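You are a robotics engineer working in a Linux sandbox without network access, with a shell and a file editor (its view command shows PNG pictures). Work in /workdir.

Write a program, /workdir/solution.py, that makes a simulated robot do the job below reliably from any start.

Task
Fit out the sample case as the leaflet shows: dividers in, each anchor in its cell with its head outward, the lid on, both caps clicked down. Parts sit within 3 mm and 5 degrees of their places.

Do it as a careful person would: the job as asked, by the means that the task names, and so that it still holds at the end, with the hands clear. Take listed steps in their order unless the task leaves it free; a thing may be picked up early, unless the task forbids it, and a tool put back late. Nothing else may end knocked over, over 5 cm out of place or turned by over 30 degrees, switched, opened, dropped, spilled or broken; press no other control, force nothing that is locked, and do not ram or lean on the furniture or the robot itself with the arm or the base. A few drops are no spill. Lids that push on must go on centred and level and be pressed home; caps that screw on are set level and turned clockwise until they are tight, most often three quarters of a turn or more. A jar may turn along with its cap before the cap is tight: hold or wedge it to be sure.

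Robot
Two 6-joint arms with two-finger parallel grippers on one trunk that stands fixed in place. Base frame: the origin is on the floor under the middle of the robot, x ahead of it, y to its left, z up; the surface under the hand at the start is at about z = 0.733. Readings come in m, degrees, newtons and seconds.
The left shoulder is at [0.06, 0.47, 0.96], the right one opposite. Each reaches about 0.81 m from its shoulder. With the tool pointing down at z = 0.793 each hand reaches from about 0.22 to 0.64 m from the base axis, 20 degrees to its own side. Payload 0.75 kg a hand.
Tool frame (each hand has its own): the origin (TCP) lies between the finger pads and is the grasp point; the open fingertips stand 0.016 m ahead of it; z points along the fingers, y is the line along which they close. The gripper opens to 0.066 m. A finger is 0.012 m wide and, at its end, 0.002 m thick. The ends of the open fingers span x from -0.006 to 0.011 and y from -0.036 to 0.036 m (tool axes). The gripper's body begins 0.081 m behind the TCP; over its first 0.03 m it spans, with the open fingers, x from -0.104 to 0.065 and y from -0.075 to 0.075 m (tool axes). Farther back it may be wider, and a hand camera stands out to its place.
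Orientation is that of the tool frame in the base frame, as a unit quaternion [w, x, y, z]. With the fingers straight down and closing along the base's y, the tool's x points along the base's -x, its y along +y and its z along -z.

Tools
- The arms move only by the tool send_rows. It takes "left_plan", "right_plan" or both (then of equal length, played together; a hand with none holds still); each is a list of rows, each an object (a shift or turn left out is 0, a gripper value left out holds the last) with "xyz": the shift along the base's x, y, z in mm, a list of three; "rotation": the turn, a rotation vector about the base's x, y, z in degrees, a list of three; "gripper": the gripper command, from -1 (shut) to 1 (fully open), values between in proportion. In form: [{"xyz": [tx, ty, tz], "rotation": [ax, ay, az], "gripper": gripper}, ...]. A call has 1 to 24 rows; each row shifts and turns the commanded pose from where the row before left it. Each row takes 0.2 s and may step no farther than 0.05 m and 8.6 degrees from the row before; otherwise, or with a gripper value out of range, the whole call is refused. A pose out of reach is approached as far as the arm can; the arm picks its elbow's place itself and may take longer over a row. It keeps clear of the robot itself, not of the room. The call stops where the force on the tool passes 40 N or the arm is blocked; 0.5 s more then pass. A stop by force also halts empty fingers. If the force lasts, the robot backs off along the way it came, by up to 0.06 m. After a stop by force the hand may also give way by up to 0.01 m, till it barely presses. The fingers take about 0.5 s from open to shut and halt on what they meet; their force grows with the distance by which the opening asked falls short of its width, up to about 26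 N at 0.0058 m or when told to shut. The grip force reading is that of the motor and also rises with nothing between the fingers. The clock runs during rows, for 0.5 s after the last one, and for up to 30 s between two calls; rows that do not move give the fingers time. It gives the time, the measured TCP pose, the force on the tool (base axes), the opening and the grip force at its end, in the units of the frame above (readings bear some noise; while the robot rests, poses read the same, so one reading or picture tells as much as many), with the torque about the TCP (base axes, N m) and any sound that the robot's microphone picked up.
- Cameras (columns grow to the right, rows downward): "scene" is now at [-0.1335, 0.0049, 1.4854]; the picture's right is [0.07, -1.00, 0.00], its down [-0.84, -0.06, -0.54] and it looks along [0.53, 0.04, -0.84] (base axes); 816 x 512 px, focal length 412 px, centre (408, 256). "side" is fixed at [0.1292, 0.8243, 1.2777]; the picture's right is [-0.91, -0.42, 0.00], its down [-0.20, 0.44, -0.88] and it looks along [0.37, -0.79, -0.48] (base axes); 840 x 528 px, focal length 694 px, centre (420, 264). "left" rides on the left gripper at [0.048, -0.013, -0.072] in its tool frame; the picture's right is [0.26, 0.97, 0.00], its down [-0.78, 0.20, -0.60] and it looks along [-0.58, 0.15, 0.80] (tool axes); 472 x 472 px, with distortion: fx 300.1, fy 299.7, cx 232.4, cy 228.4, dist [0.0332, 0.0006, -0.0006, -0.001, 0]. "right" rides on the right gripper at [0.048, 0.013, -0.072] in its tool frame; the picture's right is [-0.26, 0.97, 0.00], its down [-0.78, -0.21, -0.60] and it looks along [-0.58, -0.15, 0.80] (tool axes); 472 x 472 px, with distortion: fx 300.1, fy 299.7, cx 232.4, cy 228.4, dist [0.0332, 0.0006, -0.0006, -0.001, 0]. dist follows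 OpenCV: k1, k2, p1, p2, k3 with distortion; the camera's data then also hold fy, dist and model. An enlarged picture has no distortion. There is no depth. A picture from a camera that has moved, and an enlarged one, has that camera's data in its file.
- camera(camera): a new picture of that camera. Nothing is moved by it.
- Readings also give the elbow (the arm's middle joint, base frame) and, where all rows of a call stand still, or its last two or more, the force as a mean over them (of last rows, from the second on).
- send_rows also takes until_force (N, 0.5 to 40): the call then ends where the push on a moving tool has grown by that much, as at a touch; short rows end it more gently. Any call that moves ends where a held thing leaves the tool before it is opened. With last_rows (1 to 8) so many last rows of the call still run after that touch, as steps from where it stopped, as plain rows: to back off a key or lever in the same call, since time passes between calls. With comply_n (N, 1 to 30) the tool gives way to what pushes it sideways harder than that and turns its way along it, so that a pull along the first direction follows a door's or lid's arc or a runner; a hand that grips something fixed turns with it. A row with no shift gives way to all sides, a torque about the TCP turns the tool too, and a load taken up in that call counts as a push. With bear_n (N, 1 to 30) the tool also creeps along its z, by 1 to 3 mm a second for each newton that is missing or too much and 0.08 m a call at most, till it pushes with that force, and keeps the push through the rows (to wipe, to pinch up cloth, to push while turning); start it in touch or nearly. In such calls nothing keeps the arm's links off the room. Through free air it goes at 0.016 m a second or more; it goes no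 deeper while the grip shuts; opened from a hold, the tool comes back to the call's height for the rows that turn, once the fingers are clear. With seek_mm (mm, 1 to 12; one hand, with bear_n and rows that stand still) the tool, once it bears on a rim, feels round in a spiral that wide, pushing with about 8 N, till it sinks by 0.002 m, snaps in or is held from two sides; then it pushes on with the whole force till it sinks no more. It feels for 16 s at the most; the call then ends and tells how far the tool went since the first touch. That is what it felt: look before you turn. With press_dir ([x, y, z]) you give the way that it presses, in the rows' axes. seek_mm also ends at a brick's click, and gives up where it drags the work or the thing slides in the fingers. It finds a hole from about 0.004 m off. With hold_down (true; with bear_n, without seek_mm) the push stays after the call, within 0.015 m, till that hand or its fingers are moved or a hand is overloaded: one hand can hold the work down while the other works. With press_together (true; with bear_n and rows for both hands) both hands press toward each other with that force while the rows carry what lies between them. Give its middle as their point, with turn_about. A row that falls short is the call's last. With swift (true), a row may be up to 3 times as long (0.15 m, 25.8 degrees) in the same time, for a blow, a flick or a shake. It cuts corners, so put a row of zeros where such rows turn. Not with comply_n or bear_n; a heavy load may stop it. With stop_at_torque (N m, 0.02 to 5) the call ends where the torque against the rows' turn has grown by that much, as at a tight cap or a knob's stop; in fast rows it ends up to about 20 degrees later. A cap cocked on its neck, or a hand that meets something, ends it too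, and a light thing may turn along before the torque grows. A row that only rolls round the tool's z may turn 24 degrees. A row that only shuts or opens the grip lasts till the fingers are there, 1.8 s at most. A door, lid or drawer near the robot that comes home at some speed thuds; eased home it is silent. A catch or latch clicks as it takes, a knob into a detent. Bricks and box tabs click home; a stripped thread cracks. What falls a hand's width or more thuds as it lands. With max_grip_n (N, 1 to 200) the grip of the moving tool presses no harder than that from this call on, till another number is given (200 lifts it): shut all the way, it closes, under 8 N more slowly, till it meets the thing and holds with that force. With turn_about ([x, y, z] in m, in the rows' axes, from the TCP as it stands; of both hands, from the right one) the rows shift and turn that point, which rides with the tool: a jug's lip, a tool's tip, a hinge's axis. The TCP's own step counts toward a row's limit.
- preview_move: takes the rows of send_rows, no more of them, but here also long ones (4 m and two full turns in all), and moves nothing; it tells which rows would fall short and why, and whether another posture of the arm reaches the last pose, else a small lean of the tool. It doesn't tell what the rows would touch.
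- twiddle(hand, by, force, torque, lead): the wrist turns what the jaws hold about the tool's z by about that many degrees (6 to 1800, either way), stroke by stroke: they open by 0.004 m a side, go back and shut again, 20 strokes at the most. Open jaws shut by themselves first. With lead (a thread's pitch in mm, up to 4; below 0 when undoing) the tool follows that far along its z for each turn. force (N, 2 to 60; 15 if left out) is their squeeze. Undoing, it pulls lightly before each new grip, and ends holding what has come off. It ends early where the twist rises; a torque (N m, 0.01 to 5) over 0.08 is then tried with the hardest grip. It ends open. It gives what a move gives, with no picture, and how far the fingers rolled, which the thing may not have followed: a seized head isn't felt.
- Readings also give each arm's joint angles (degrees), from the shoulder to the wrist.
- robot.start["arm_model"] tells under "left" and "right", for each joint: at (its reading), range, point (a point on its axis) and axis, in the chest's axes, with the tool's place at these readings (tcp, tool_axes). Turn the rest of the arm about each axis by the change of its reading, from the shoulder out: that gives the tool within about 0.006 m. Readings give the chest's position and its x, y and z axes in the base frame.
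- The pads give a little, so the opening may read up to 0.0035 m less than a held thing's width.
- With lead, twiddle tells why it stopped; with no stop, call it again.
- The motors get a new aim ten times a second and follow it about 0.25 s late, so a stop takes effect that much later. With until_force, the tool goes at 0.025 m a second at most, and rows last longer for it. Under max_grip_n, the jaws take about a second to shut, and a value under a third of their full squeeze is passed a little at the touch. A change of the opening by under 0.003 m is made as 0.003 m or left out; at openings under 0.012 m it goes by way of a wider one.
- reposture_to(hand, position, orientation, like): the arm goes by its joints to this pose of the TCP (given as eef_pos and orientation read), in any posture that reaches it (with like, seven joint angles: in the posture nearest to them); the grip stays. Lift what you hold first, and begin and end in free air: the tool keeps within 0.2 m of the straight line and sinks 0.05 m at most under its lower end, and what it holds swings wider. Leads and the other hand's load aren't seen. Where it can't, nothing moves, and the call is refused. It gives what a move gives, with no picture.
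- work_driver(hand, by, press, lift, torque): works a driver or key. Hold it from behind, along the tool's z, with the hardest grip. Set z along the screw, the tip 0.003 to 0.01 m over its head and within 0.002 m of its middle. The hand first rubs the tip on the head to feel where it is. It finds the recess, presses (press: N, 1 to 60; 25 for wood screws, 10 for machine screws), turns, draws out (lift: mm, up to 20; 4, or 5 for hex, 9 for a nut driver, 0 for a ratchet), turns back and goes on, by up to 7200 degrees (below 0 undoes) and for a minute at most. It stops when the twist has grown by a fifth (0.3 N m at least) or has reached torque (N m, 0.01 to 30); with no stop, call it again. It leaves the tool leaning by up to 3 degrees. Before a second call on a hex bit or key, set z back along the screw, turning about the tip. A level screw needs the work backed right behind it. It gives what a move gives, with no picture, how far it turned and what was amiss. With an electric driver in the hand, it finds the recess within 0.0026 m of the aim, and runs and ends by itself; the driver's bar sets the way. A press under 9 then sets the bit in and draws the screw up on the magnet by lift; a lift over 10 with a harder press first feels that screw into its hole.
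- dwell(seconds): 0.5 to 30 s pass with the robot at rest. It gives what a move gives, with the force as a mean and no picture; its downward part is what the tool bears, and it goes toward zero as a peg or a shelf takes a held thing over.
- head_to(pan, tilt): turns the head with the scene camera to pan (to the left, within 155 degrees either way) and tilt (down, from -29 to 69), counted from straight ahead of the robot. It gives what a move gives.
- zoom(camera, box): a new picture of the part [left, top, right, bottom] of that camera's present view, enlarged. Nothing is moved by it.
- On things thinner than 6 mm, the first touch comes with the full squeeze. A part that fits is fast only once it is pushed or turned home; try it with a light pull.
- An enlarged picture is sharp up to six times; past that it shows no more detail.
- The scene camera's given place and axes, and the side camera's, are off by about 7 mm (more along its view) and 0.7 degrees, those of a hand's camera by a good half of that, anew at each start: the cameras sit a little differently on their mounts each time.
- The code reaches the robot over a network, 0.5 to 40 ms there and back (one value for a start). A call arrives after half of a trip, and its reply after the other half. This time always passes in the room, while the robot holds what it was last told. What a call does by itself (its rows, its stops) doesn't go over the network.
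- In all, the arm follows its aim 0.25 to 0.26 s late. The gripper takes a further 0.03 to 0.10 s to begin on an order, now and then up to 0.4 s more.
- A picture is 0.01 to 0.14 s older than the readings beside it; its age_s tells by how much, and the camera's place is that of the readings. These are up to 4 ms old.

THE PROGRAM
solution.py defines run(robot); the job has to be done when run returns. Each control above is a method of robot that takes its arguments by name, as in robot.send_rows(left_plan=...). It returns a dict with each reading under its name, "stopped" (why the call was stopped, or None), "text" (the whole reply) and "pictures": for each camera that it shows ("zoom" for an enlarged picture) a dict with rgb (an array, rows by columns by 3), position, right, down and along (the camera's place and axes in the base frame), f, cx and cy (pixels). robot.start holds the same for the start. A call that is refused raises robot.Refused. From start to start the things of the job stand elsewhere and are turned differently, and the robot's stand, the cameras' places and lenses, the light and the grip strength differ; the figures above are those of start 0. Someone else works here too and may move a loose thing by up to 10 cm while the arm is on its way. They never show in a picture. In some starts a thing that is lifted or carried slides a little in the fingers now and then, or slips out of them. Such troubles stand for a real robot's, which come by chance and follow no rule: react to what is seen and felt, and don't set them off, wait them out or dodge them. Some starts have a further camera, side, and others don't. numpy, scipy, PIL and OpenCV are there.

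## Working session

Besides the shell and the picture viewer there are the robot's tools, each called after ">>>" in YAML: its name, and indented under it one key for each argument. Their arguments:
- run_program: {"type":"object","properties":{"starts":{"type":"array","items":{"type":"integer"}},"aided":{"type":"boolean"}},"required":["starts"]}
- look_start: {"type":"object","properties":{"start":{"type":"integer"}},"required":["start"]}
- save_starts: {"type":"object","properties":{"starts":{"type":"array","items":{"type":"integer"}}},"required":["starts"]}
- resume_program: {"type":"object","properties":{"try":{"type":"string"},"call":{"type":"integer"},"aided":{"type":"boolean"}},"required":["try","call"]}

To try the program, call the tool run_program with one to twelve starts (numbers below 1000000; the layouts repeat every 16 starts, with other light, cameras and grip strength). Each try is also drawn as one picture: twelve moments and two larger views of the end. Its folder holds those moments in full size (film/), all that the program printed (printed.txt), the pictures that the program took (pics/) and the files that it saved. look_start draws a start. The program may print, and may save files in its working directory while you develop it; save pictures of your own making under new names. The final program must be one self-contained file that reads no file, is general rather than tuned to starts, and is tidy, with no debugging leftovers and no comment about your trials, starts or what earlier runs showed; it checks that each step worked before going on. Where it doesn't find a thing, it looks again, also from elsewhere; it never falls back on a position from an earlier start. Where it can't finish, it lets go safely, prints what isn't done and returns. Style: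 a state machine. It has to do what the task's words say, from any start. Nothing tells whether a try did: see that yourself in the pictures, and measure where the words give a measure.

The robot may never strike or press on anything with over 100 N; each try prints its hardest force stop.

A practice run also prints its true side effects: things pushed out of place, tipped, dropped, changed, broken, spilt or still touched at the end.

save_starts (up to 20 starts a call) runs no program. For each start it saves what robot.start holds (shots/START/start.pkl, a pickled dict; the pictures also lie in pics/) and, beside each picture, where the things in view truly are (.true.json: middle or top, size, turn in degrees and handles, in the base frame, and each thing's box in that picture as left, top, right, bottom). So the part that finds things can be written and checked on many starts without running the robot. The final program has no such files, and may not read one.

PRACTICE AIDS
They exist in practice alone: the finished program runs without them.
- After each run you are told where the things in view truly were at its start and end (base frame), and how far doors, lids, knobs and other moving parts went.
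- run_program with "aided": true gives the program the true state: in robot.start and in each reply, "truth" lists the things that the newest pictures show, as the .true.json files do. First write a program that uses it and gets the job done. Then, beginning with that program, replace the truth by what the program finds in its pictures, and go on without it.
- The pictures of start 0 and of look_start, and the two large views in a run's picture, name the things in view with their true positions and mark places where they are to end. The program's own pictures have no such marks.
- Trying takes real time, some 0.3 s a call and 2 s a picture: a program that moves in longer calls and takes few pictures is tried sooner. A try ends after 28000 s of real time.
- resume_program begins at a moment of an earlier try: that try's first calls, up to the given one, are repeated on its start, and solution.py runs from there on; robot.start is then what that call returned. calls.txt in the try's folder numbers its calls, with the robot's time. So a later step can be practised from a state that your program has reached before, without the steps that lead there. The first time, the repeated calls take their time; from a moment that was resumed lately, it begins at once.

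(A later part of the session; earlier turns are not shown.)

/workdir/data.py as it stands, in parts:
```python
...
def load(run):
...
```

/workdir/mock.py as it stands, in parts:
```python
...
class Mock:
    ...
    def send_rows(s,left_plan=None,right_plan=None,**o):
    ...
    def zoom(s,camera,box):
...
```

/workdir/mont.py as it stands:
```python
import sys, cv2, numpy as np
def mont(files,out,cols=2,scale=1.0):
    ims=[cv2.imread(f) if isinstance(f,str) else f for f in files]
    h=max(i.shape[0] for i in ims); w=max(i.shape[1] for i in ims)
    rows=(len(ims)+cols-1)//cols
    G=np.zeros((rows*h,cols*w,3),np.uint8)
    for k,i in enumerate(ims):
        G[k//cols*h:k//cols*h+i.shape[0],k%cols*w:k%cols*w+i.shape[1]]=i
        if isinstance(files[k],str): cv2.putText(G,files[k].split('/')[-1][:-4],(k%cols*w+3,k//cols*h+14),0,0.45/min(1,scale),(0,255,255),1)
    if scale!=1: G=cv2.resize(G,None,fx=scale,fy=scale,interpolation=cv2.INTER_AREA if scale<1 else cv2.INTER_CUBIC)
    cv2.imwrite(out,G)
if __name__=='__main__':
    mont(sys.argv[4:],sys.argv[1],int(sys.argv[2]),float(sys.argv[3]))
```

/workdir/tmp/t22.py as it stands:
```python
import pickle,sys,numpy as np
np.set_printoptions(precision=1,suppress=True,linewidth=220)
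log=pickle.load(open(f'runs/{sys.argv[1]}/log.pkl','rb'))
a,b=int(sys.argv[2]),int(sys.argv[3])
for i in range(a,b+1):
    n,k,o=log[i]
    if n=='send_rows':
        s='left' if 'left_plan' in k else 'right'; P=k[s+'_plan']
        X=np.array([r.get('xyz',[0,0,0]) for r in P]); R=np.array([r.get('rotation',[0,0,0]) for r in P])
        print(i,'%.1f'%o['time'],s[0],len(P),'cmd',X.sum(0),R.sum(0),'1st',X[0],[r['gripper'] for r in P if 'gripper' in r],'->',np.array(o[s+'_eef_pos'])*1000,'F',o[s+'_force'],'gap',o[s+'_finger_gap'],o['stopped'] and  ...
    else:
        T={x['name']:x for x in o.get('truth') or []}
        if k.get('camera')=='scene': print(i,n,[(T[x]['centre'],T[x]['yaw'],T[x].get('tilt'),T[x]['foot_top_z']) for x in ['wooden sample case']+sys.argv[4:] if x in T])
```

```bash
cd /workdir && cat > tmp/t40.py <<'EOF'
import pickle,sys,glob,numpy as np
np.set_printoptions(precision=1,suppress=True,linewidth=220)
for d in sorted(glob.glob('runs/02[1-9]*')+glob.glob('runs/01[6-9]*')+glob.glob('runs/020*')):
    try: log=pickle.load(open(d+'/log.pkl','rb'))
    except Exception: continue
    out=[]
    for i,(n,k,o) in enumerate(log):
        if o.get('heard') and n=='send_rows':
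            s='left' if 'left_plan' in k else 'right'
            if 'thud' in str(o['heard']): continue
            out.append('%d %s rows%d F%.0f %s'%(i,s[0],len(k[s+'_plan']),o[s+'_force'][2],str(o['heard'])[:60]))
    print(d[5:],out)
EOF
./py tmp/t40.py | cut -c1-400; grep -n -A12 "^1360" runs/025_start123/printed.txt | cut -c1-260 | head -60
```

```text
016_start3 []
017_start3 []
018_start3 []
019_start1 []
019_start3 []
019_start5 []
019_start6 []
020_start1 []
020_start3 []
020_start5 []
020_start6 []
022_start0 ['1436 l rows11 F23 snap']
022_start2 []
022_start3 ['1456 r rows9 F16 snap']
022_start5 []
022_start7 []
022_start9 []
023_start10 []
023_start3 []
023_start4 []
023_start8 []
024_start1 ['1562 r rows8 F17 snap', '1641 l rows11 F21 snap']
024_start11 ['1696 r rows8 F16 snap', '1775 l rows8 F17 snap']
024_start3 []
024_start4 []
024_start6 ['1482 r rows11 F22 snap', '1544 l rows8 F15 snap']
024_start7 ['1354 l rows11 F26 snap', '1424 r rows11 F21 snap']
024_start8 ['1389 r rows8 F16 snap', '1459 l rows8 F17 snap']
024_start9 ['1481 l rows8 F17 snap', '1576 r rows11 F22 snap']
025_start112 ['1482 r rows8 F16 snap', '1582 l rows11 F24 snap']
025_start113 ['1507 r rows8 F16 snap', '1586 l rows11 F22 snap']
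025_start114 ['1593 l rows8 F17 snap', '1677 r rows8 F15 snap']
025_start115 ['1337 l rows8 F15 snap', '1407 r rows11 F22 snap']
025_start116 []
025_start117 ['1314 r rows14 F27 snap', '1381 l rows11 F22 snap']
025_start118 ['1566 l rows11 F20 snap', '1660 r rows11 F22 snap']
025_start119 ['1474 l rows8 F17 snap', '1541 r rows8 F17 snap']
025_start120 ['1352 r rows11 F22 snap', '1427 l rows11 F23 snap']
025_start121 ['1460 r rows8 F14 snap', '1529 l rows11 F24 snap']
025_start122 []
025_start123 ['1369 r rows14 F26 snap', '1370 r rows8 F-2 pop', '1468 l rows11 F25 snap']
```

```bash
cd /workdir && awk '$1>=1330 && $1<=1480' runs/025_start123/printed.txt | grep -v " go \| look " | cut -c1-300; ./py - <<'EOF'
import pickle
log=pickle.load(open('/workdir/runs/025_start123/log.pkl','rb'))
print(log[1369][2]['text']); print(log[1370][2]['text'])
EOF
cat pics.py; ls runs/025_start123 | head -5; ls runs/025_start123 | grep -E "o13[5-9]|o14[6-9]"
```

```text
1332 1992   sink (-0.7999999999999972,) [0.2 0.4 2.1 0.3 0.2 2.1]
1336 1996   sink (-1,) [0.2 0.3 2.  0.2 0.2 2. ]
1339 2002   pressed 5 None [382.43 -83.97  65.55] [[376.3, -76.8, 800.3], [376.6, -77.3, 800.8], [376.2, -76.7, 801.1]] [-3.9, 7.0, 9.6]
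1343 2007   gap 32.9 -> 32.8 0.0
1347 2009 SEATED first cap [0.6 1.2 0.  0.6 1.2 0. ] true None roll 0
1365 2042   pressed 14 None [387.05 -79.38  74.77] [[379.0, -79.0, 816.0], [378.8, -79.0, 816.3], [378.8, -79.0, 816.3]] [-4.9, -5.1, 17.7]
1368 2048   pressed 22 None [386.37 -80.08  75.06] [[379.8, -79.8, 815.8], [378.5, -79.5, 816.4], [378.1, -79.7, 816.6]] [-0.2, 0.7, 21.5]
1369 2051    SOUND heard: snap
1370 2053    SOUND heard: pop
1371 2054   pressed 29 None [386.18 -80.48  74.76] [[378.5, -79.8, 815.2], [377.9, -80.1, 816.3], [377.9, -80.1, 816.3]] [-1.7, -0.9, 26.0]
1375 2056 CLICKED first cap right None [-0.3  0.1 -0.  -0.3  0.1 -0. ]
1375 2056 SEAT second cap left [-0. -0.] roll 0
1391 2085   gap 0 -> 19.0 32.9
1405 2100   sink (12.200000000000003, 5.200000000000003) [ 0.4 -0.8 14.8  0.2 -0.9 14.8]
1417 2114   sink (12.200000000000003, 5.200000000000003) [-0.1 -0.7 14.7 -0.3 -0.9 14.7]
1429 2127   sink (12.200000000000003, 5.200000000000003) [ 0.2 -0.7  5.7  0.  -0.8  5.7]
1433 2131   sink (-0.7999999999999972,) [ 0.4 -1.   2.1  0.3 -1.   2.1]
1437 2135   sink (-1,) [ 0.6 -1.3  2.3  0.5 -1.3  2.3]
1440 2141   pressed 5 None [383.75 170.91  61.05] [[374.1, 175.1, 800.1], [374.1, 174.7, 800.3], [373.9, 174.7, 800.3]] [-0.5, 0.6, 9.2]
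1444 2145   gap 33.0 -> 33.0 0.0
1448 2147 SEATED second cap [0.4 0.3 0.  0.4 0.3 0. ] true None roll 0
1467 2176   pressed 14 None [383.37 162.82  75.31] [[374.7, 169.9, 814.1], [374.3, 170.4, 814.2], [374.3, 170.4, 814.2]] [2.8, -2.6, 17.6]
1468 2179    SOUND heard: snap
1470 2182   pressed 22 None [382.36 163.92  74.17] [[374.6, 170.1, 813.1], [374.2, 170.8, 813.2], [373.3, 171.5, 813.1]] [0.0, 0.1, 25.2]
1474 2184 CLICKED second cap left None [0.9 0.4 0.  0.9 0.4 0. ]
1479 2192 INSPECT x [ 0.9  0.4 -0.9 -0.5 -2.1  1.5  0.3 -0.4 -0.4 -1.7] y [ 3.1  0.5  3.1 -3.4  3.1  1.7  4.1  3.2  0.8  2.3] not seated [] [ 0.7 -0.7 -0.   0.7  0.8  0. ] [-0.2  0.2  0.  -0.2  0.2  0. ] [0.9 0.3 0.  0.9 0.3 0. ]
1479 2192    TRUE x [ 0.3  0.6 -0.5 -0.2 -1.7  2.3  0.7 -0.4 -0.1 -0.7] y [ 3.   0.2  2.  -4.   2.   2.   3.8  3.   1.   2. ]
1480 2204 RESULT undone []
1480 2204 END wall 4297 cpu 671
time: 2051.1
left_eef_pos: [0.2773, 0.5245, 1.036]
left_orientation: [-0.014, 0.578, 0.816, -0.001]
left_force: [-5.4, -2.6, -4.8]
left_wrist_torque: [0.01, -0.11, 0.13]
left_finger_gap: 0.0658
left_finger_force: 0.1
left_joint angles: [-13.1, -24.7, 0.0, 118.9, -1.1, 87.0, -83.7]
left_elbow: [-0.0089, 0.454, 1.2569]
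right_eef_pos: [0.3785, -0.0798, 0.8152]
right_orientation: [-0.008, -0.501, 0.866, 0.003]
right_force: [-1.7, -0.9, 26.0]
right_wrist_torque: [-0.01, 0.05, 0.0]
right_finger_gap: 0.0
right_finger_force: 23.2
right_joint angles: [50.5, 40.1, 0.0, 76.9, 0.7, 63.8, -10.0]
right_elbow: [0.2119, -0.2861, 1.1509]
right joints allow a turn about the tool's z of: [180.0, -160.0]
chest position: [-0.0002, -0.0, 0.9602]
chest axes: [[1.0, 0.0, 0.0003], [0.0, 1.0, -0.0002], [-0.0003, 0.0002, 1.0]]
head pan, tilt: [0.0, 52.0]
heard: snap
time: 2053.2
left_eef_pos: [0.2773, 0.5245, 1.036]
left_orientation: [-0.014, 0.578, 0.816, -0.001]
left_force: [-5.1, -3.0, -3.9]
left_wrist_torque: [0.08, -0.09, 0.11]
left_finger_gap: 0.0658
left_finger_force: 0.0
left_joint angles: [-13.1, -24.7, 0.0, 118.9, -1.1, 87.0, -83.7]
left_elbow: [-0.0089, 0.454, 1.2569]
right_eef_pos: [0.3779, -0.0801, 0.8163]
right_orientation: [-0.011, -0.498, 0.867, 0.004]
right_force: [0.9, 1.6, -1.8]
right_wrist_torque: [-0.04, -0.09, 0.12]
right_finger_gap: 0.0
right_finger_force: 23.0
right_joint angles: [50.5, 40.1, 0.0, 76.7, 0.9, 64.2, -9.7]
right_elbow: [0.2119, -0.2861, 1.1509]
right joints allow a turn about the tool's z of: [180.0, -160.0]
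chest position: [-0.0, -0.0001, 0.9602]
chest axes: [[1.0, 0.0, 0.0], [0.0, 1.0, 0.0], [0.0, 0.0, 1.0]]
head pan, tilt: [0.0, 52.0]
heard: pop
import sys,data,subprocess
log,P=data.load('runs/'+sys.argv[1]); P={o['i']:o for o in P}
k=[k for k in P[min(P)] if 'file' in k or 'path' in k][0]
fs=[P[int(i)][k] for i in sys.argv[4:] if int(i) in P]
subprocess.run(['./py','mont.py','tmp/m.png',sys.argv[2],sys.argv[3],*fs])
calls.txt
film
film.png
log.pkl
o0030.jpg
o1354.jpg
o1357.jpg
o1361.jpg
o1375.jpg
o1381.jpg
o1384.jpg
o1390.jpg
o1397.jpg
o1463.jpg
o1474.jpg
```

```bash
cd /workdir && ./py pics.py 025_start123 3 0.8 1359 1360 1361 1373 1374 1375; ./py tmp/t22.py 025_start123 1460 1475 | cut -c1-250;  ./py tmp/t22.py 025_start117 1305 1320 | cut -c1-250
```

```text
1460 2167.3 l 4 cmd [0.3 0.  0.2] [-0. -0. -0.] 1st [-0.3 -0.  -0.2] [] -> [373.9 170.3 818. ] F [-3.3, 3.3, -2.8] gap 0.0 None
1462 zoom [([0.373, 0.044, 0.764], -89.0, 0, [0.739, 0.789])]
1464 2171.9 l 7 cmd [ -7.1   1.9 -17.3] [0.9 0.9 0.1] 1st [ -6.2   3.6 -10.2] [] -> [374.6 169.7 814.2] F [-1.2, 2.1, 10.7] gap 0.0 None
1465 2174.0 l 8 cmd [-4.7  6.4 -9.1] [1.1 1.6 0.4] 1st [1.6 1.  4.1] [] -> [374.7 169.9 814.1] F [2.8, -2.6, 17.6] gap 0.0 None
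1466 2175.6 l 5 cmd [ 9.4 -8.2 20.4] [-1.9 -2.3 -0.4] 1st [ 3.3 -2.9  7. ] [] -> [374.3 170.4 814.2] F [-0.7, 1.1, -1.0] gap 0.0 None
1467 2176.5 l 2 cmd [0. 0. 0.] [0. 0. 0.] 1st [0. 0. 0.] [] -> [374.3 170.4 814.2] F [-1.1, 0.9, -1.1] gap 0.0 None
1468 2179.3 l 11 cmd [-13.2  12.  -27.7] [2.8 3.4 0.5] 1st [-3.5  3.5 -7.2] [] -> [374.6 170.1 813.1] F [0.0, 0.1, 25.2] gap 0.0 None
1469 2181.0 l 6 cmd [ 11.9 -10.4  25.3] [-2.4 -2.8 -0.5] 1st [ 3.4 -3.   6.9] [] -> [374.2 170.8 813.2] F [-2.7, 2.1, 0.3] gap 0.0 None
1470 2182.0 l 2 cmd [ 1.  -0.9  2.4] [-0.2 -0.3 -0. ] 1st [ 1.  -0.9  2.4] [] -> [373.3 171.5 813.1] F [-4.1, 3.4, -1.9] gap 0.0 None
1471 2183.9 l 7 cmd [ 1.3 -0.9 36.2] [-0.4 -0.6  0.1] 1st [ 1.9 -1.7  8.9] [] -> [373.5 171.3 842.9] F [-0.8, -0.3, -6.0] gap 0.0 None
1473 zoom [([0.373, 0.044, 0.764], -89.0, 0, [0.739, 0.789])]
1475 2188.1 l 4 cmd [-2.5  2.2 -7.4] [ 0.7  0.8 -0.1] 1st [-2.5  2.2 -7.4] [] -> [373.1 171.7 843. ] F [-0.9, 1.2, 0.2] gap 0.0 None
1305 zoom [([0.353, 0.045, 0.75], -88.0, 0, [0.725, 0.775])]
1307 1818.4 r 7 cmd [ -2.9  -0.3 -10.5] [-0.3  0.3  0.7] 1st [-2.4 -1.  -1.9] [] -> [359.1 -74.6 801.2] F [-0.7, -1.3, 6.1] gap 0.0 None
1308 1820.5 r 8 cmd [ -6.3 -10.5 -14.9] [-2.3  1.2  0.2] 1st [-0.5 -1.5  2.3] [] -> [358.8 -75.1 800.8] F [0.0, 1.1, 16.5] gap 0.0 None
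1309 1822.1 r 5 cmd [ 8.4 12.8 25.3] [ 3.2 -2.  -0.5] 1st [2.8 4.  7.9] [] -> [358.7 -75.2 801.8] F [-4.2, -6.0, -0.8] gap 0.0 None
1310 1823.0 r 2 cmd [0. 0. 0.] [0. 0. 0.] 1st [0. 0. 0.] [] -> [358.7 -75.2 801.8] F [-3.5, -6.5, -0.2] gap 0.0 None
1311 1825.7 r 11 cmd [-12.2 -18.5 -34.1] [-4.7  2.9  0.4] 1st [-3.  -4.4 -7.5] [] -> [357.8 -77.  800.1] F [-1.3, -0.6, 20.3] gap 0.0 None
1312 1827.4 r 6 cmd [10.9 16.4 31.6] [ 4.  -2.6 -0.5] 1st [2.9 4.1 7.7] [] -> [358.3 -75.3 801. ] F [0.5, 0.1, 2.9] gap 0.0 None
1313 1828.3 r 2 cmd [0.9 1.5 3.1] [ 0.4 -0.2 -0. ] 1st [0.9 1.5 3.1] [] -> [358.3 -75.1 801.7] F [-4.5, -4.4, -1.0] gap 0.0 None
1314 1831.7 r 14 cmd [-15.4 -22.2 -42.9] [-5.7  3.5  0.7] 1st [-3.  -3.7 -8.2] [] -> [358.  -75.2 799.6] F [5.8, 7.3, 27.3] gap 0.0 None
1315 1833.8 r 8 cmd [15.  22.3 42.8] [ 5.3 -3.5 -0.6] 1st [2.9 4.3 7.6] [] -> [356.8 -76.6 800. ] F [-1.7, -1.6, -1.3] gap 0.0 None
1316 1834.7 r 2 cmd [0. 0. 0.] [0. 0. 0.] 1st [0. 0. 0.] [] -> [356.8 -76.6 800. ] F [-1.3, -2.2, -2.3] gap 0.0 None
1317 1836.6 r 7 cmd [-0.   1.  36.5] [ 0.2 -0.3  0.4] 1st [0.9 1.7 9.2] [] -> [356.2 -77.2 831.1] F [1.0, 1.0, -5.4] gap 0.0 None
1319 zoom [([0.353, 0.045, 0.75], -88.0, 0, [0.725, 0.775])]
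```

View /workdir/tmp/m.png

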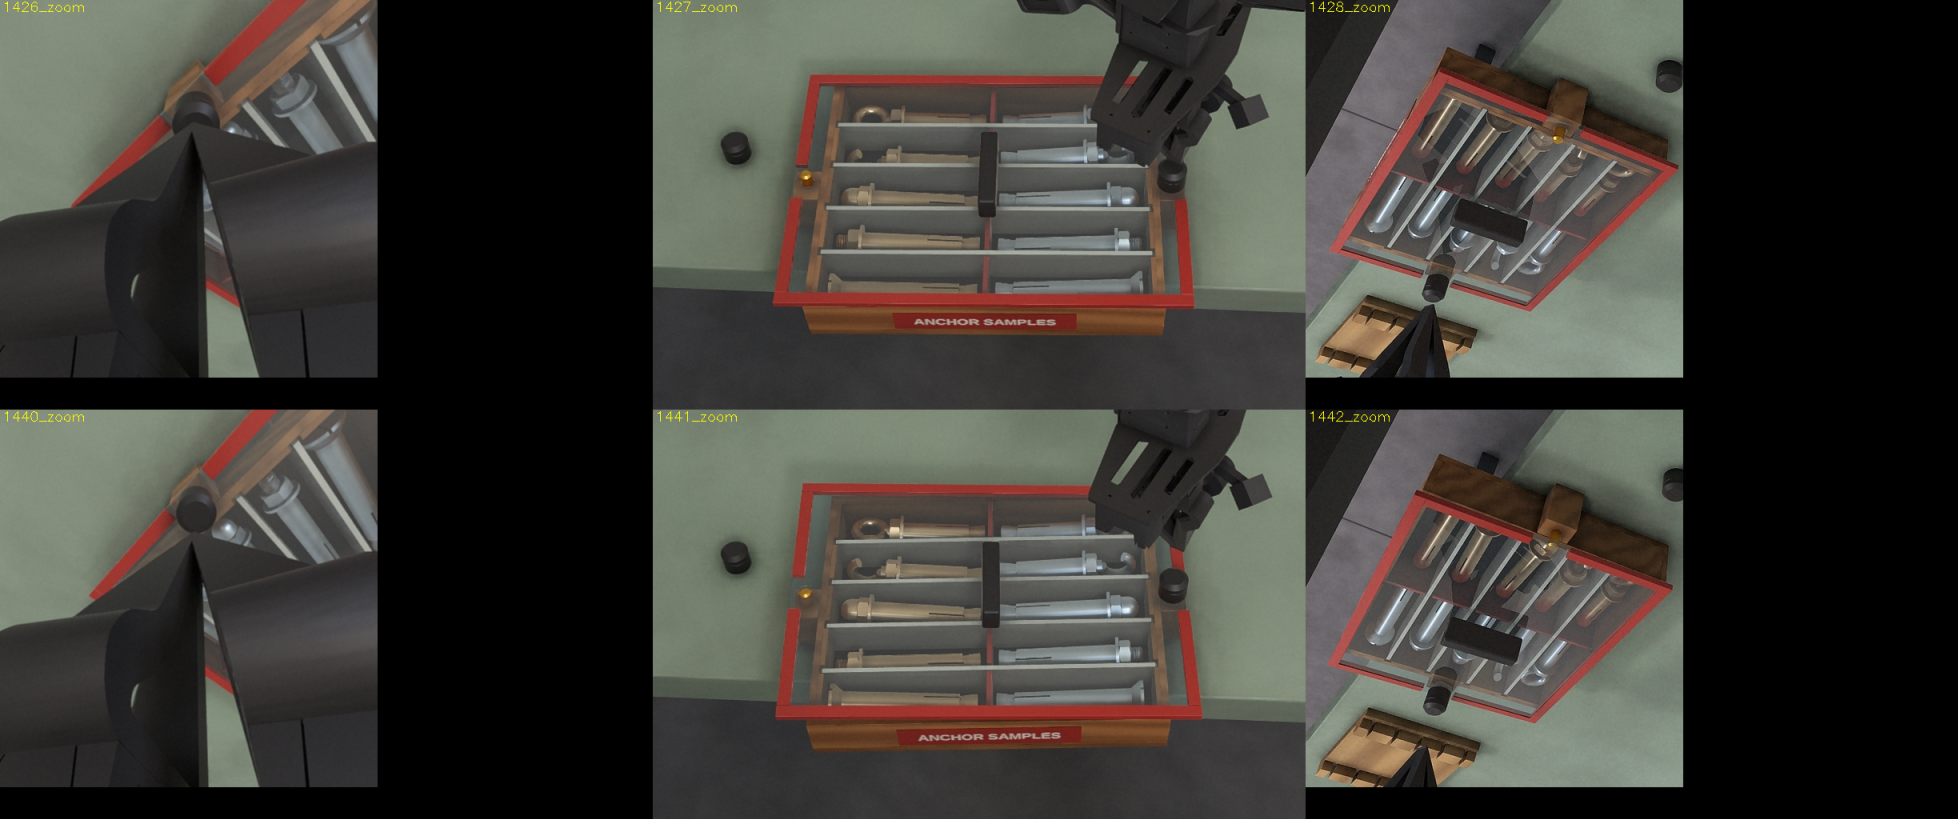

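```bash
cd /workdir && sed -n '1430,1445p' runs/025_start123/calls.txt | cut -c1-150; sed -n '1366,1372p' runs/025_start123/calls.txt | cut -c1-150; head -3 runs/025_start123/calls.txt | cut -c1-150; ./py - <<'EOF'
import pickle
log=pickle.load(open('/workdir/runs/025_start123/log.pkl','rb'))
print(log[0][2]['pictures'].keys())
for i in (1359,1360,1361): print(log[i][1])
print(log[1369][1]); print(log[1370][1])
EOF
```

```text
1430 2131.1 s send_rows
1431 2131.2 s zoom
1432 2131.2 s zoom
1433 2131.4 s zoom
1434 2135.1 s send_rows
1435 2135.2 s zoom
1436 2135.2 s zoom
1437 2135.4 s zoom
1438 2139.1 s send_rows
1439 2140.3 s send_rows
1440 2141.2 s send_rows
1441 2141.2 s zoom
1442 2141.3 s zoom
1443 2141.4 s zoom
1444 2144.7 s send_rows
1445 2146.7 s send_rows
1366 2045.0 s send_rows
1367 2046.8 s send_rows
1368 2047.7 s send_rows
1369 2051.1 s send_rows
1370 2053.2 s send_rows
1371 2054.2 s send_rows
1372 2056.1 s send_rows
1 0.1 s zoom
2 0.1 s zoom
3 1.4 s head_to
dict_keys(['scene', 'right', 'left', 'side'])
{'camera': 'right', 'box': [0, 0, 472, 472]}
{'camera': 'scene', 'box': [311, 227, 472, 328]}
{'camera': 'left', 'box': [50, 246, 219, 414]}
{'right_plan': [{'xyz': [-2.9764642565653503, -3.7919151847389116, -7.9738783213923625], 'rotation': [-1.2253586200696454, 0.8054940909454661, 0.3317392876071872]}, {'xyz': [-0.8426441076142623, -1.2193539726062, -3.0520116557836445], 'rotation': [-0.3258319188845613, 0.22197951064644986, 0.019159224212580206]}, {'xyz': [-0.8552167063961633, -1.234437971595753, -3.039650575966675], 'rotation': [-0.3257852871002749, 0.2221390029904434, 0.019447625267960726]}, {'xyz': [-0.8677288773696432, -1.2494484784616873, -3.0271535039807986], 'rotation': [-0.32573698607018703, 0.22230012110285588, 0.01973483568406913]}, {'xyz': [-0.8801799672630182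, -1.2643847055445576, -3.014521132785717], 'rotation': [-0.3256870194786922, 0.22246285582363887, 0.020020836407166665]}, {'xyz': [-0.8925693258397018, -1.279245868870106, -3.0017541639167575], 'rotation': [-0.3256353911270192, 0.22262719787544433, 0.02030560846059561]}, {'xyz': [-0.9048963059500466, -1.294031188215456, -2.9888533074592942], 'rotation': [-0.32558210493315837, 0.22279313786441382, 0.02058913294617658]}, {'xyz': [-0.9171602635816498, -1.3087398871685707, -2.9758192820161184], 'rotation': [-0.32552716493125916, 0.2229606662806133, 0.02087139104601471]}, {'xyz': [-0.9293605579148334, -1.3233711931915195, -2.9626528146754936], 'rotation': [-0.32547057527156864, 0.2231297734988446, 0.021152364023897863]}, {'xyz': [-0.9414965513715288, -1.337924337685422, -2.9493546409785267], 'rotation': [-0.32541234021986915, 0.2233004497792978, 0.021432033226824077]}, {'xyz': [-0.9535676096694488, -1.352398556050332, -2.9359255048863133], 'rotation': [-0.32535246415708446, 0.2234726852680183, 0.021710380086515383]}, {'xyz': [-0.9655731018715414, -1.3667930877492722, -2.92236615874549], 'rotation': [-0.32529095157911425, 0.22364646999786542, 0.021987386121032078]}, {'xyz': [-0.9775124004403892, -1.3811071763692269, -2.9086773632525365], 'rotation': [-0.325227807096251, 0.22382179388905404, 0.02226303293608337]}, {}]}
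{'right_plan': [{'xyz': [2.6525072132438936, 3.5483205403004376, 7.814706119092534], 'rotation': [0.8385053241711112, -0.6441225334338898, -0.33430171901177275]}, {'xyz': [1.879864291542674, 2.6718884262175777, 5.905029121352754], 'rotation': [0.6510812782284887, -0.4467845627539941, -0.04281002928088678]}, {'xyz': [1.8311238656290811, 2.613440299459967, 5.957932849810618], 'rotation': [0.6513129159379819, -0.4461069987605552, -0.041688201596013386]}, {'xyz': [1.7818737078264348, 2.5543725471162304, 6.009775276500704], 'rotation': [0.6515313086423212, -0.4454420316548497, -0.04055608803691755]}, {'xyz': [1.7321241179378148, 2.4946975855831113, 6.060544798003889], 'rotation': [0.6517363901090816, -0.4447898144280849, -0.03941398897548468]}, {'xyz': [1.6818854970774737, 2.4344279542796414, 6.110230084130308], 'rotation': [0.6519280978323363, -0.44415049637217363, -0.03826220736624853]}, {'xyz': [1.631168344315995, 2.3735763116100372, 6.1588200799167225], 'rotation': [0.6521063730545338, -0.44352422303934136, -0.03710104864698558]}, {}]}
```

```bash
cd /workdir && ./py - <<'EOF'
import pickle
log=pickle.load(open('/workdir/runs/025_start123/log.pkl','rb'))
src='''
import numpy as np
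DOWN=%r
UP=%r
def run(robot):
    def show(tag,r):
        z=robot.zoom(camera='left',box=[50,246,219,414])
        T={t['name']:t for t in z.get('truth') or []}
        c=T.get('wooden sample case',{})
        print(tag,(np.array(r['right_eef_pos'])*1000).round(1),r['right_force'],r.get('heard'),c.get('centre'),c.get('yaw'),c.get('tilt'),c.get('foot_top_z'))
    show('start',robot.start)
    for rep in range(2):
        for i,row in enumerate(DOWN):
            show('d%%d'%%i,robot.send_rows(right_plan=[row]))
        for i,row in enumerate(UP):
            show('u%%d'%%i,robot.send_rows(right_plan=[row]))
'''%(log[1369][1]['right_plan'],log[1370][1]['right_plan'])
open('/workdir/solution.py','w').write(src)
EOF
```

```text
(no output)
```

>>> resume_program:
  try: "025_start123"
  call: 1368
  aided: true

```text
start 123: the program ran to its end; ended at 2083 s after 89 calls; force stops 0; side effects: none; picture: runs/026_start123/film.png
truly, at the start (base frame, m): wooden sample case middle [0.547, -0.031, 0.764], turned -91.0 degrees; red cross divider middle [0.345, -0.312, 0.763], turned -93.0 degrees; white long divider middle [0.371, -0.313, 0.763], turned -93.0 degrees; white long divider middle [0.397, -0.314, 0.763], turned -93.0 degrees; white long divider middle [0.423, -0.315, 0.763], turned -93.0 degrees; white long divider middle [0.449, -0.317, 0.763], turned -93.0 degrees; gold countersunk anchor middle [0.617, 0.301, 0.749], turned 89.0 degrees; gold stud anchor middle [0.479, 0.179, 0.749], turned 88.0 degrees; gold dome anchor middle [0.716, 0.284, 0.749], turned -96.0 degrees; gold hook anchor middle [0.548, 0.181, 0.75], turned 79.0 degrees; gold eye anchor middle [0.395, 0.332, 0.75], turned 88.0 degrees; silver countersunk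 anchor middle [0.477, 0.316, 0.749], turned -97.0 degrees; silver stud anchor middle [0.66, 0.188, 0.749], turned 97.0 degrees; silver dome anchor middle [0.403, 0.133, 0.749], turned -104.0 degrees; silver hook anchor middle [0.599, 0.173, 0.75], turned -93.0 degrees; silver eye anchor middle [0.553, 0.312, 0.75], turned 103.0 degrees
truly, at the end (base frame, m): wooden sample case middle [0.373, 0.044, 0.764], turned -89.0 degrees; red cross divider middle [0.373, 0.044, 0.76], turned -179.0 degrees; white long divider middle [0.318, 0.043, 0.76], turned -89.0 degrees; white long divider middle [0.354, 0.044, 0.76], turned -89.0 degrees; white long divider middle [0.391, 0.044, 0.76], turned -89.0 degrees; white long divider middle [0.427, 0.045, 0.76], turned -89.0 degrees; gold countersunk anchor middle [0.302, 0.1, 0.755], turned 165.0 degrees; gold stud anchor middle [0.332, 0.099, 0.755], turned 10.0 degrees; gold dome anchor middle [0.374, 0.1, 0.756], turned 6.0 degrees; gold hook anchor middle [0.408, 0.1, 0.756], turned 1.0 degrees; gold eye anchor middle [0.446, 0.1, 0.757], turned 160.0 degrees; silver countersunk anchor middle [0.304, -0.012, 0.755], turned -129.0 degrees; silver stud anchor middle [0.339, -0.012, 0.756], turned -5.0 degrees; silver dome anchor middle [0.377, -0.011, 0.756], turned -153.0 degrees; silver hook anchor middle [0.414, -0.011, 0.756], turned -179.0 degrees; silver eye anchor middle [0.447, -0.012, 0.757], turned -136.0 degrees
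373, 0.044, 0.764] -89.0 0 [0.739, 0.789]
u3 [377.8 -80.  815.8] [-3.5, -4.0, 9.9] None [0.373, 0.044, 0.764] -89.0 0 [0.739, 0.789]
u4 [377.5 -80.3 816.1] [-5.6, -5.9, 4.6] None [0.373, 0.044, 0.764] -89.0 0 [0.739, 0.789]
u5 [377.5 -80.3 816.1] [-3.1, -3.9, 2.2] None [0.373, 0.044, 0.764] -89.0 0 [0.739, 0.789]
u6 [377.4 -80.3 816.1] [-2.4, -2.0, -1.8] None [0.373, 0.044, 0.764] -89.0 0 [0.739, 0.789]
u7 [377.3 -80.3 816.1] [-1.7, -1.0, -2.3] None [0.373, 0.044, 0.764] -89.0 0 [0.739, 0.789]
d0 [377.3 -80.4 816.1] [-0.7, -0.7, 3.1] None [0.373, 0.044, 0.764] -89.0 0 [0.739, 0.789]
d1 [376.6 -81.2 816.2] [-5.9, -5.9, 3.7] None [0.373, 0.044, 0.764] -89.0 0 [0.739, 0.789]
d2 [376.7 -81.1 816. ] [2.3, 3.1, 7.2] None [0.373, 0.044, 0.764] -89.0 0 [0.739, 0.789]
d3 [376.9 -81.2 816. ] [-0.2, -0.6, 7.9] None [0.373, 0.044, 0.764] -89.0 0 [0.739, 0.789]
d4 [376.9 -81.3 815.9] [-1.3, -0.2, 10.6] None [0.373, 0.044, 0.764] -89.0 0 [0.739, 0.789]
d5 [377.1 -81.3 815.9] [3.0, 1.6, 12.0] None [0.373, 0.044, 0.764] -89.0 0 [0.739, 0.789]
d6 [376.9 -81.5 815.8] [-2.8, -4.0, 13.8] None [0.373, 0.044, 0.764] -89.0 0 [0.739, 0.789]
d7 [377.1 -81.4 815.8] [1.7, 1.3, 17.6] None [0.373, 0.044, 0.764] -89.0 0 [0.739, 0.789]
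d8 [377.1 -81.6 815.7] [-4.1, -5.0, 19.3] None [0.373, 0.044, 0.764] -89.0 0 [0.739, 0.789]
d9 [377.6 -81.4 815.6] [2.0, 2.8, 22.1] None [0.373, 0.044, 0.764] -89.0 0 [0.739, 0.789]
d10 [377.5 -81.5 815.4] [0.6, 0.9, 23.7] snap [0.373, 0.044, 0.764] -89.0 0 [0.739, 0.789]
d11 [377.6 -81.5 815.4] [2.9, 4.1, 28.3] None [0.373, 0.044, 0.764] -89.0 0 [0.739, 0.789]
d12 [377.6 -81.5 815.3] [3.3, 3.2, 30.0] None [0.373, 0.044, 0.764] -89.0 0 [0.739, 0.789]
d13 [377.6 -81.5 815.3] [3.4, 4.5, 28.4] None [0.373, 0.044, 0.764] -89.0 0 [0.739, 0.789]
u0 [377.5 -81.5 815.4] [1.0, 1.1, 24.7] None [0.373, 0.044, 0.764] -89.0 0 [0.739, 0.789]
u1 [377.5 -81.5 815.4] [-4.2, -4.6, 20.3] None [0.373, 0.044, 0.764] -89.0 0 [0.739, 0.789]
u2 [377.5 -81.5 815.4] [-0.7, 0.6, 14.8] None [0.373, 0.044, 0.764] -89.0 0 [0.739, 0.789]
u3 [377.4 -81.5 815.5] [-4.8, -5.2, 8.1] None [0.373, 0.044, 0.764] -89.0 0 [0.739, 0.789]
u4 [377.5 -81.5 815.5] [-2.3, -2.0, 6.2] None [0.373, 0.044, 0.764] -89.0 0 [0.739, 0.789]
u5 [376.7 -81.3 816.3] [-3.9, -5.1, 1.4] pop [0.373, 0.044, 0.764] -89.0 0 [0.739, 0.789]
u6 [376.3 -81.7 816.4] [-3.9, -4.3, -0.9] None [0.373, 0.044, 0.764] -89.0 0 [0.739, 0.789]
u7 [376.8 -81.6 816.3] [-2.8, -3.3, -2.2] None [0.373, 0.044, 0.764] -89.0 0 [0.739, 0.789]
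```

```bash
cd /workdir; head -20 runs/026_start123/printed.txt; ls runs/026_start123/pics | head -5;  ls runs/026_start123/pics | wc -l
```

```text
start [378.  -79.9 816.8] [-5.0, -6.7, -0.7] None [0.373, 0.044, 0.764] -89.0 0 [0.739, 0.789]
d0 [377.6 -80.4 816.9] [-0.4, -0.8, 2.9] None [0.373, 0.044, 0.764] -89.0 0 [0.739, 0.789]
d1 [377.8 -79.9 816. ] [3.9, 4.4, 5.2] None [0.373, 0.044, 0.764] -89.0 0 [0.739, 0.789]
d2 [377.6 -80.  816. ] [-0.7, -0.5, 5.9] None [0.373, 0.044, 0.764] -89.0 0 [0.739, 0.789]
d3 [377.7 -80.1 816. ] [-0.8, 0.2, 8.5] None [0.373, 0.044, 0.764] -89.0 0 [0.739, 0.789]
d4 [377.8 -80.  815.9] [0.7, 0.3, 10.8] None [0.373, 0.044, 0.764] -89.0 0 [0.739, 0.789]
d5 [377.9 -80.  815.8] [2.5, 3.9, 13.3] None [0.373, 0.044, 0.764] -89.0 0 [0.739, 0.789]
d6 [378.  -80.  815.8] [-1.2, -1.0, 15.5] None [0.373, 0.044, 0.764] -89.0 0 [0.739, 0.789]
d7 [378.2 -80.1 815.7] [4.3, 5.8, 18.6] None [0.373, 0.044, 0.764] -89.0 0 [0.739, 0.789]
d8 [378.2 -80.2 815.6] [-4.9, -4.7, 19.8] None [0.373, 0.044, 0.764] -89.0 0 [0.739, 0.789]
d9 [378.2 -80.2 815.6] [-2.4, -2.9, 21.5] None [0.373, 0.044, 0.764] -89.0 0 [0.739, 0.789]
d10 [378.2 -80.2 815.6] [-3.2, -1.4, 24.0] None [0.373, 0.044, 0.764] -89.0 0 [0.739, 0.789]
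d11 [378.2 -80.2 815.6] [0.4, 0.5, 25.0] None [0.373, 0.044, 0.764] -89.0 0 [0.739, 0.789]
d12 [378.2 -80.1 815.6] [3.2, 5.7, 28.6] None [0.373, 0.044, 0.764] -89.0 0 [0.739, 0.789]
d13 [378.2 -80.1 815.6] [3.4, 4.5, 28.8] None [0.373, 0.044, 0.764] -89.0 0 [0.739, 0.789]
u0 [378.1 -80.2 815.6] [-4.3, -4.8, 22.7] None [0.373, 0.044, 0.764] -89.0 0 [0.739, 0.789]
u1 [378.1 -80.2 815.6] [0.4, 1.0, 19.6] None [0.373, 0.044, 0.764] -89.0 0 [0.739, 0.789]
u2 [377.9 -80.  815.7] [1.4, 1.9, 15.8] None [0.373, 0.044, 0.764] -89.0 0 [0.739, 0.789]
u3 [377.8 -80.  815.8] [-3.5, -4.0, 9.9] None [0.373, 0.044, 0.764] -89.0 0 [0.739, 0.789]
u4 [377.5 -80.3 816.1] [-5.6, -5.9, 4.6] None [0.373, 0.044, 0.764] -89.0 0 [0.739, 0.789]
1437_zoom.json
1437_zoom.png
1439_zoom.json
1439_zoom.png
1441_zoom.json
90
```

```bash
cd /workdir && ./py - <<'EOF'
import cv2,glob,numpy as np
F=sorted(glob.glob('runs/026_start123/pics/*.png'))
I=[cv2.imread(f) for f in F]
g=[cv2.GaussianBlur(cv2.cvtColor(i,cv2.COLOR_BGR2GRAY),(0,0),1).astype(np.float32) for i in I]
print(I[0].shape)
out=[I[0]]
for k in (14,22,33,36,44):
    d=g[k]/g[k].mean()*g[0].mean()-g[0]
    out.append(cv2.cvtColor(np.uint8(np.clip(128+d*6,0,255)),cv2.COLOR_GRAY2BGR))
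cv2.imwrite('tmp/m.png',cv2.resize(np.vstack([np.hstack(out[:3]),np.hstack(out[3:])]),None,fx=1.2,fy=1.2))
EOF
```

```text
(472, 472, 3)
```

View /workdir/tmp/m.png

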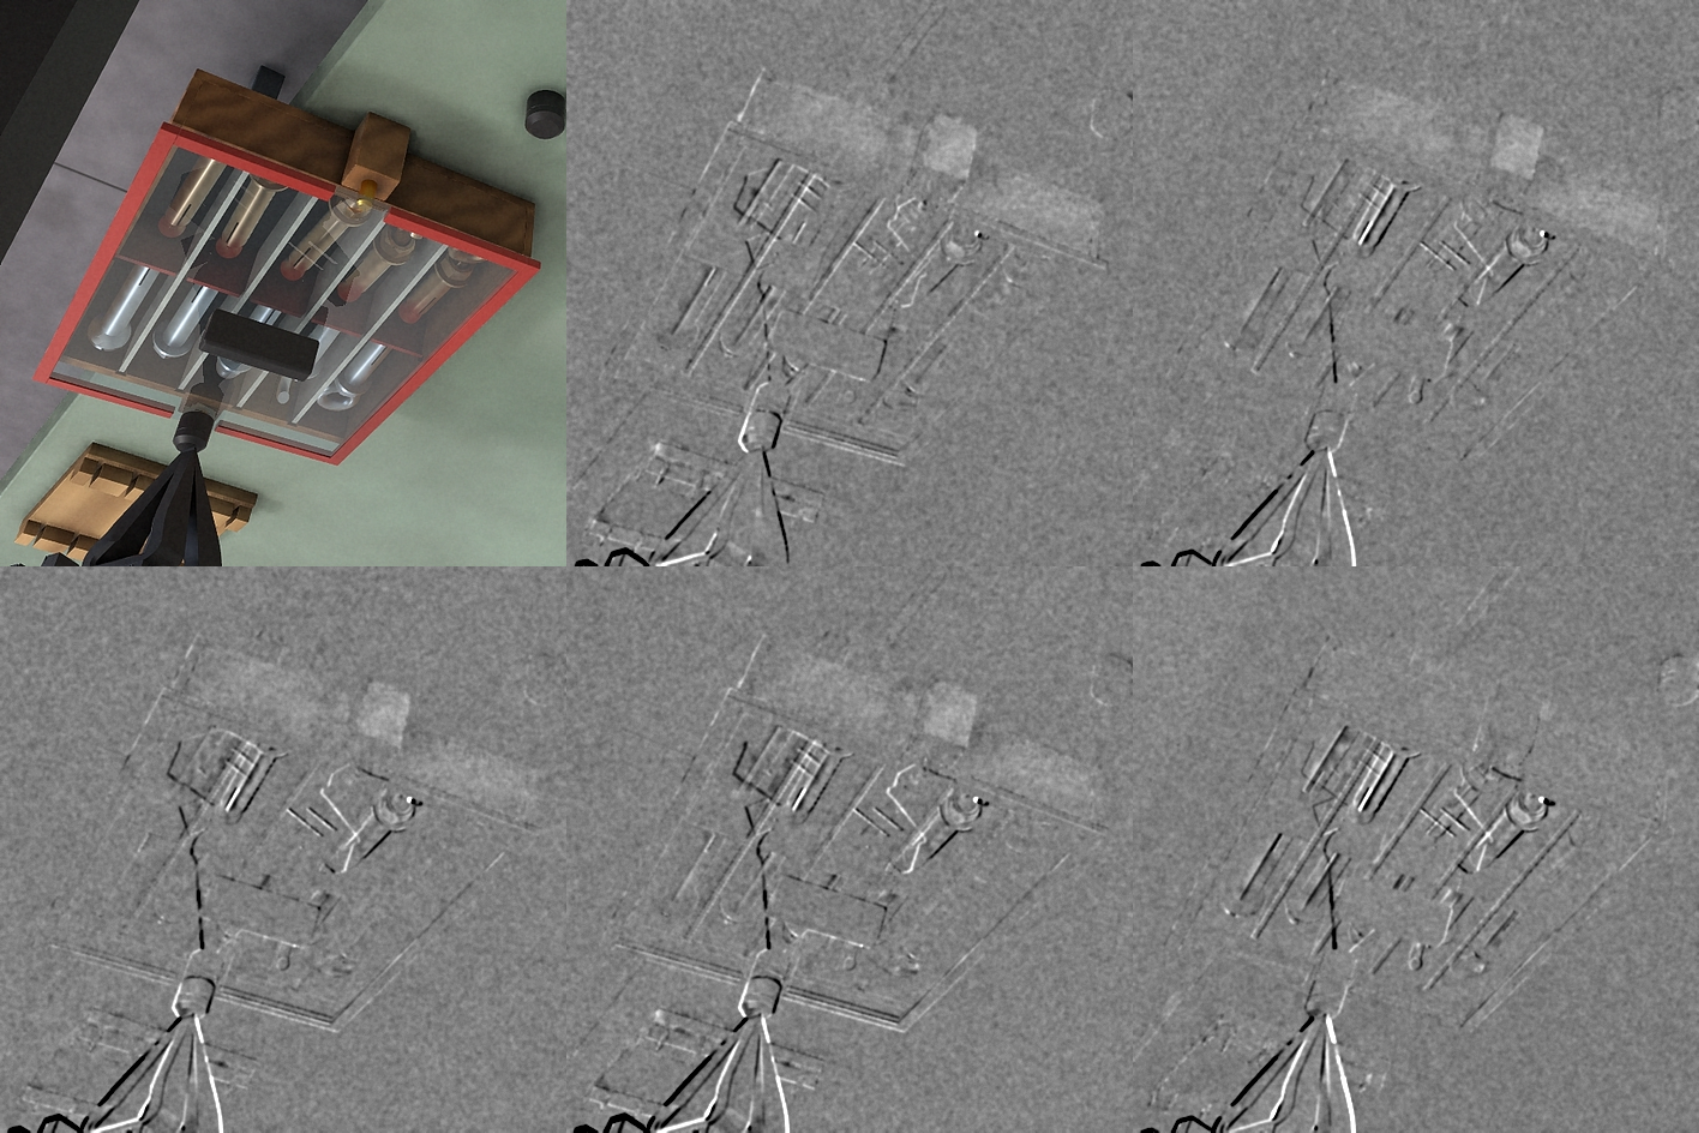

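```bash
cd /workdir && ./py - <<'EOF'
import pickle
log=pickle.load(open('/workdir/runs/025_start123/log.pkl','rb'))
src='''
import numpy as np
CALLS=%r
def run(robot):
    def box(cam,size,P=np.array([0.376,-0.082,0.785])):
        p=robot.camera(camera=cam)['pictures'][cam]
        d=P-np.array(p['position']); z=d@np.array(p['along'])
        u,v=p['cx']+p['f']*(d@np.array(p['right']))/z,p['cy']+p['f']*(d@np.array(p['down']))/z
        return [int(u-size),int(v-size*0.63),int(u+size),int(v+size*0.63)]
    side=box('side',60)
    def show(tag,r,pics=True):
        c={}
        if pics:
            z=robot.zoom(camera='left',box=[70,335,148,413])
            robot.zoom(camera='side',box=side)
            z=robot.zoom(camera='right',box=[165,60,325,220])
            T={t['name']:t for t in z.get('truth') or []}
            c=T.get('wooden sample case',{})
        print(tag,(np.array(r['right_eef_pos'])*1000).round(1),r['right_force'],r.get('heard'),c.get('centre'),c.get('yaw'),c.get('tilt'),c.get('foot_top_z'))
    show('start',robot.start)
    for i,rows in enumerate(CALLS):
        show('c%%d'%%(1362+i),robot.send_rows(right_plan=rows))
'''%([log[i][1]['right_plan'] for i in range(1362,1373)],)
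open('/workdir/solution.py','w').write(src)
EOF
```

```text
(no output)
```

>>> resume_program:
  try: "025_start123"
  call: 1358
  aided: true

```text
start 123: the program ran to its end; ended at 2055 s after 48 calls; force stops 0; side effects: none; picture: runs/027_start123/film.png
truly, at the start (base frame, m): wooden sample case middle [0.547, -0.031, 0.764], turned -91.0 degrees; red cross divider middle [0.345, -0.312, 0.763], turned -93.0 degrees; white long divider middle [0.371, -0.313, 0.763], turned -93.0 degrees; white long divider middle [0.397, -0.314, 0.763], turned -93.0 degrees; white long divider middle [0.423, -0.315, 0.763], turned -93.0 degrees; white long divider middle [0.449, -0.317, 0.763], turned -93.0 degrees; gold countersunk anchor middle [0.617, 0.301, 0.749], turned 89.0 degrees; gold stud anchor middle [0.479, 0.179, 0.749], turned 88.0 degrees; gold dome anchor middle [0.716, 0.284, 0.749], turned -96.0 degrees; gold hook anchor middle [0.548, 0.181, 0.75], turned 79.0 degrees; gold eye anchor middle [0.395, 0.332, 0.75], turned 88.0 degrees; silver countersunk anchor middle [0.477, 0.316, 0.749], turned -97.0 degrees; silver stud anchor middle [0.66, 0.188, 0.749], turned 97.0 degrees; silver dome anchor middle [0.403, 0.133, 0.749], turned -104.0 degrees; silver hook anchor middle [0.599, 0.173, 0.75], turned -93.0 degrees; silver eye anchor middle [0.553, 0.312, 0.75], turned 103.0 degrees
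truly, at the end (base frame, m): wooden sample case middle [0.376, 0.044, 0.764], turned -90.0 degrees; red cross divider middle [0.377, 0.044, 0.76], turned 180.0 degrees; white long divider middle [0.323, 0.044, 0.76], turned -90.0 degrees; white long divider middle [0.358, 0.045, 0.76], turned -90.0 degrees; white long divider middle [0.395, 0.044, 0.76], turned -90.0 degrees; white long divider middle [0.431, 0.044, 0.76], turned -90.0 degrees; gold countersunk anchor middle [0.303, 0.1, 0.755], turned 140.0 degrees; gold stud anchor middle [0.341, 0.1, 0.755], turned 90.0 degrees; gold dome anchor middle [0.376, 0.1, 0.756], turned 6.0 degrees; gold hook anchor middle [0.409, 0.099, 0.756], turned 1.0 degrees; gold eye anchor middle [0.447, 0.1, 0.757], turned 92.0 degrees; silver countersunk anchor middle [0.304, -0.011, 0.755], turned -89.0 degrees; silver stud anchor middle [0.339, -0.012, 0.756], turned -5.0 degrees; silver dome anchor middle [0.377, -0.012, 0.756], turned -117.0 degrees; silver hook anchor middle [0.415, -0.012, 0.756], turned -179.0 degrees; silver eye anchor middle [0.448, -0.013, 0.757], turned -92.0 degrees
start [377.7 -79.4 822.1] [0.8, 2.0, 2.7] None [0.376, 0.044, 0.764] -90.0 0 [0.739, 0.789]
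c1362 [378.6 -78.4 816.1] [-2.4, -1.9, 6.0] None [0.376, 0.044, 0.764] -90.0 0 [0.739, 0.789]
c1363 [378.7 -78.8 815.8] [-4.1, -3.9, 17.5] None [0.376, 0.044, 0.764] -90.0 0 [0.739, 0.789]
c1364 [378.5 -78.8 816.1] [-4.0, -5.5, -1.1] None [0.376, 0.044, 0.764] -90.0 0 [0.739, 0.789]
c1365 [378.5 -78.8 816.1] [-4.0, -4.9, -0.8] None [0.376, 0.044, 0.764] -90.0 0 [0.739, 0.789]
c1366 [377.9 -79.1 814.8] [-5.5, -5.4, 21.1] snap [0.376, 0.044, 0.764] -90.0 0 [0.739, 0.789]
c1367 [378.1 -79.  815. ] [-0.7, 1.0, -0.1] None [0.376, 0.044, 0.764] -90.0 0 [0.739, 0.789]
c1368 [376.9 -80.4 815. ] [-4.8, -5.5, -2.3] None [0.376, 0.044, 0.764] -90.0 0 [0.739, 0.789]
c1369 [376.5 -81.  814.9] [0.4, 0.9, 28.2] None [0.376, 0.044, 0.764] -90.0 0 [0.739, 0.789]
c1370 [377.8 -79.5 815.9] [-0.6, -0.7, -1.7] None [0.376, 0.044, 0.764] -90.0 0 [0.739, 0.789]
c1371 [377.1 -80.1 816. ] [-1.1, -1.3, -2.1] None [0.376, 0.044, 0.764] -90.0 0 [0.739, 0.789]
c1372 [378.4 -79.6 845.8] [0.1, 0.9, -5.6] None [0.376, 0.044, 0.764] -90.0 0 [0.739, 0.789]
```

```bash
cd /workdir && ./py - <<'EOF'
import cv2,glob,numpy as np
F=sorted(glob.glob('runs/027_start123/pics/*zoom.png'))
I=[cv2.imread(f) for f in F]
print(len(I),[i.shape for i in I[:3]])
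cols=[]
for k in (0,1,2,5,8,11):
    a,b,c=I[3*k:3*k+3]
    b=b[:,156:684]
    cols.append(np.vstack([cv2.resize(np.uint8(np.clip((x/255.)**0.6*290,0,255)),(320,320),interpolation=cv2.INTER_AREA) for x in (a,b,c)]))
cv2.imwrite('tmp/m.png',np.hstack(cols))
EOF
```

```text
36 [(472, 472, 3), (528, 840, 3), (472, 472, 3)]
```

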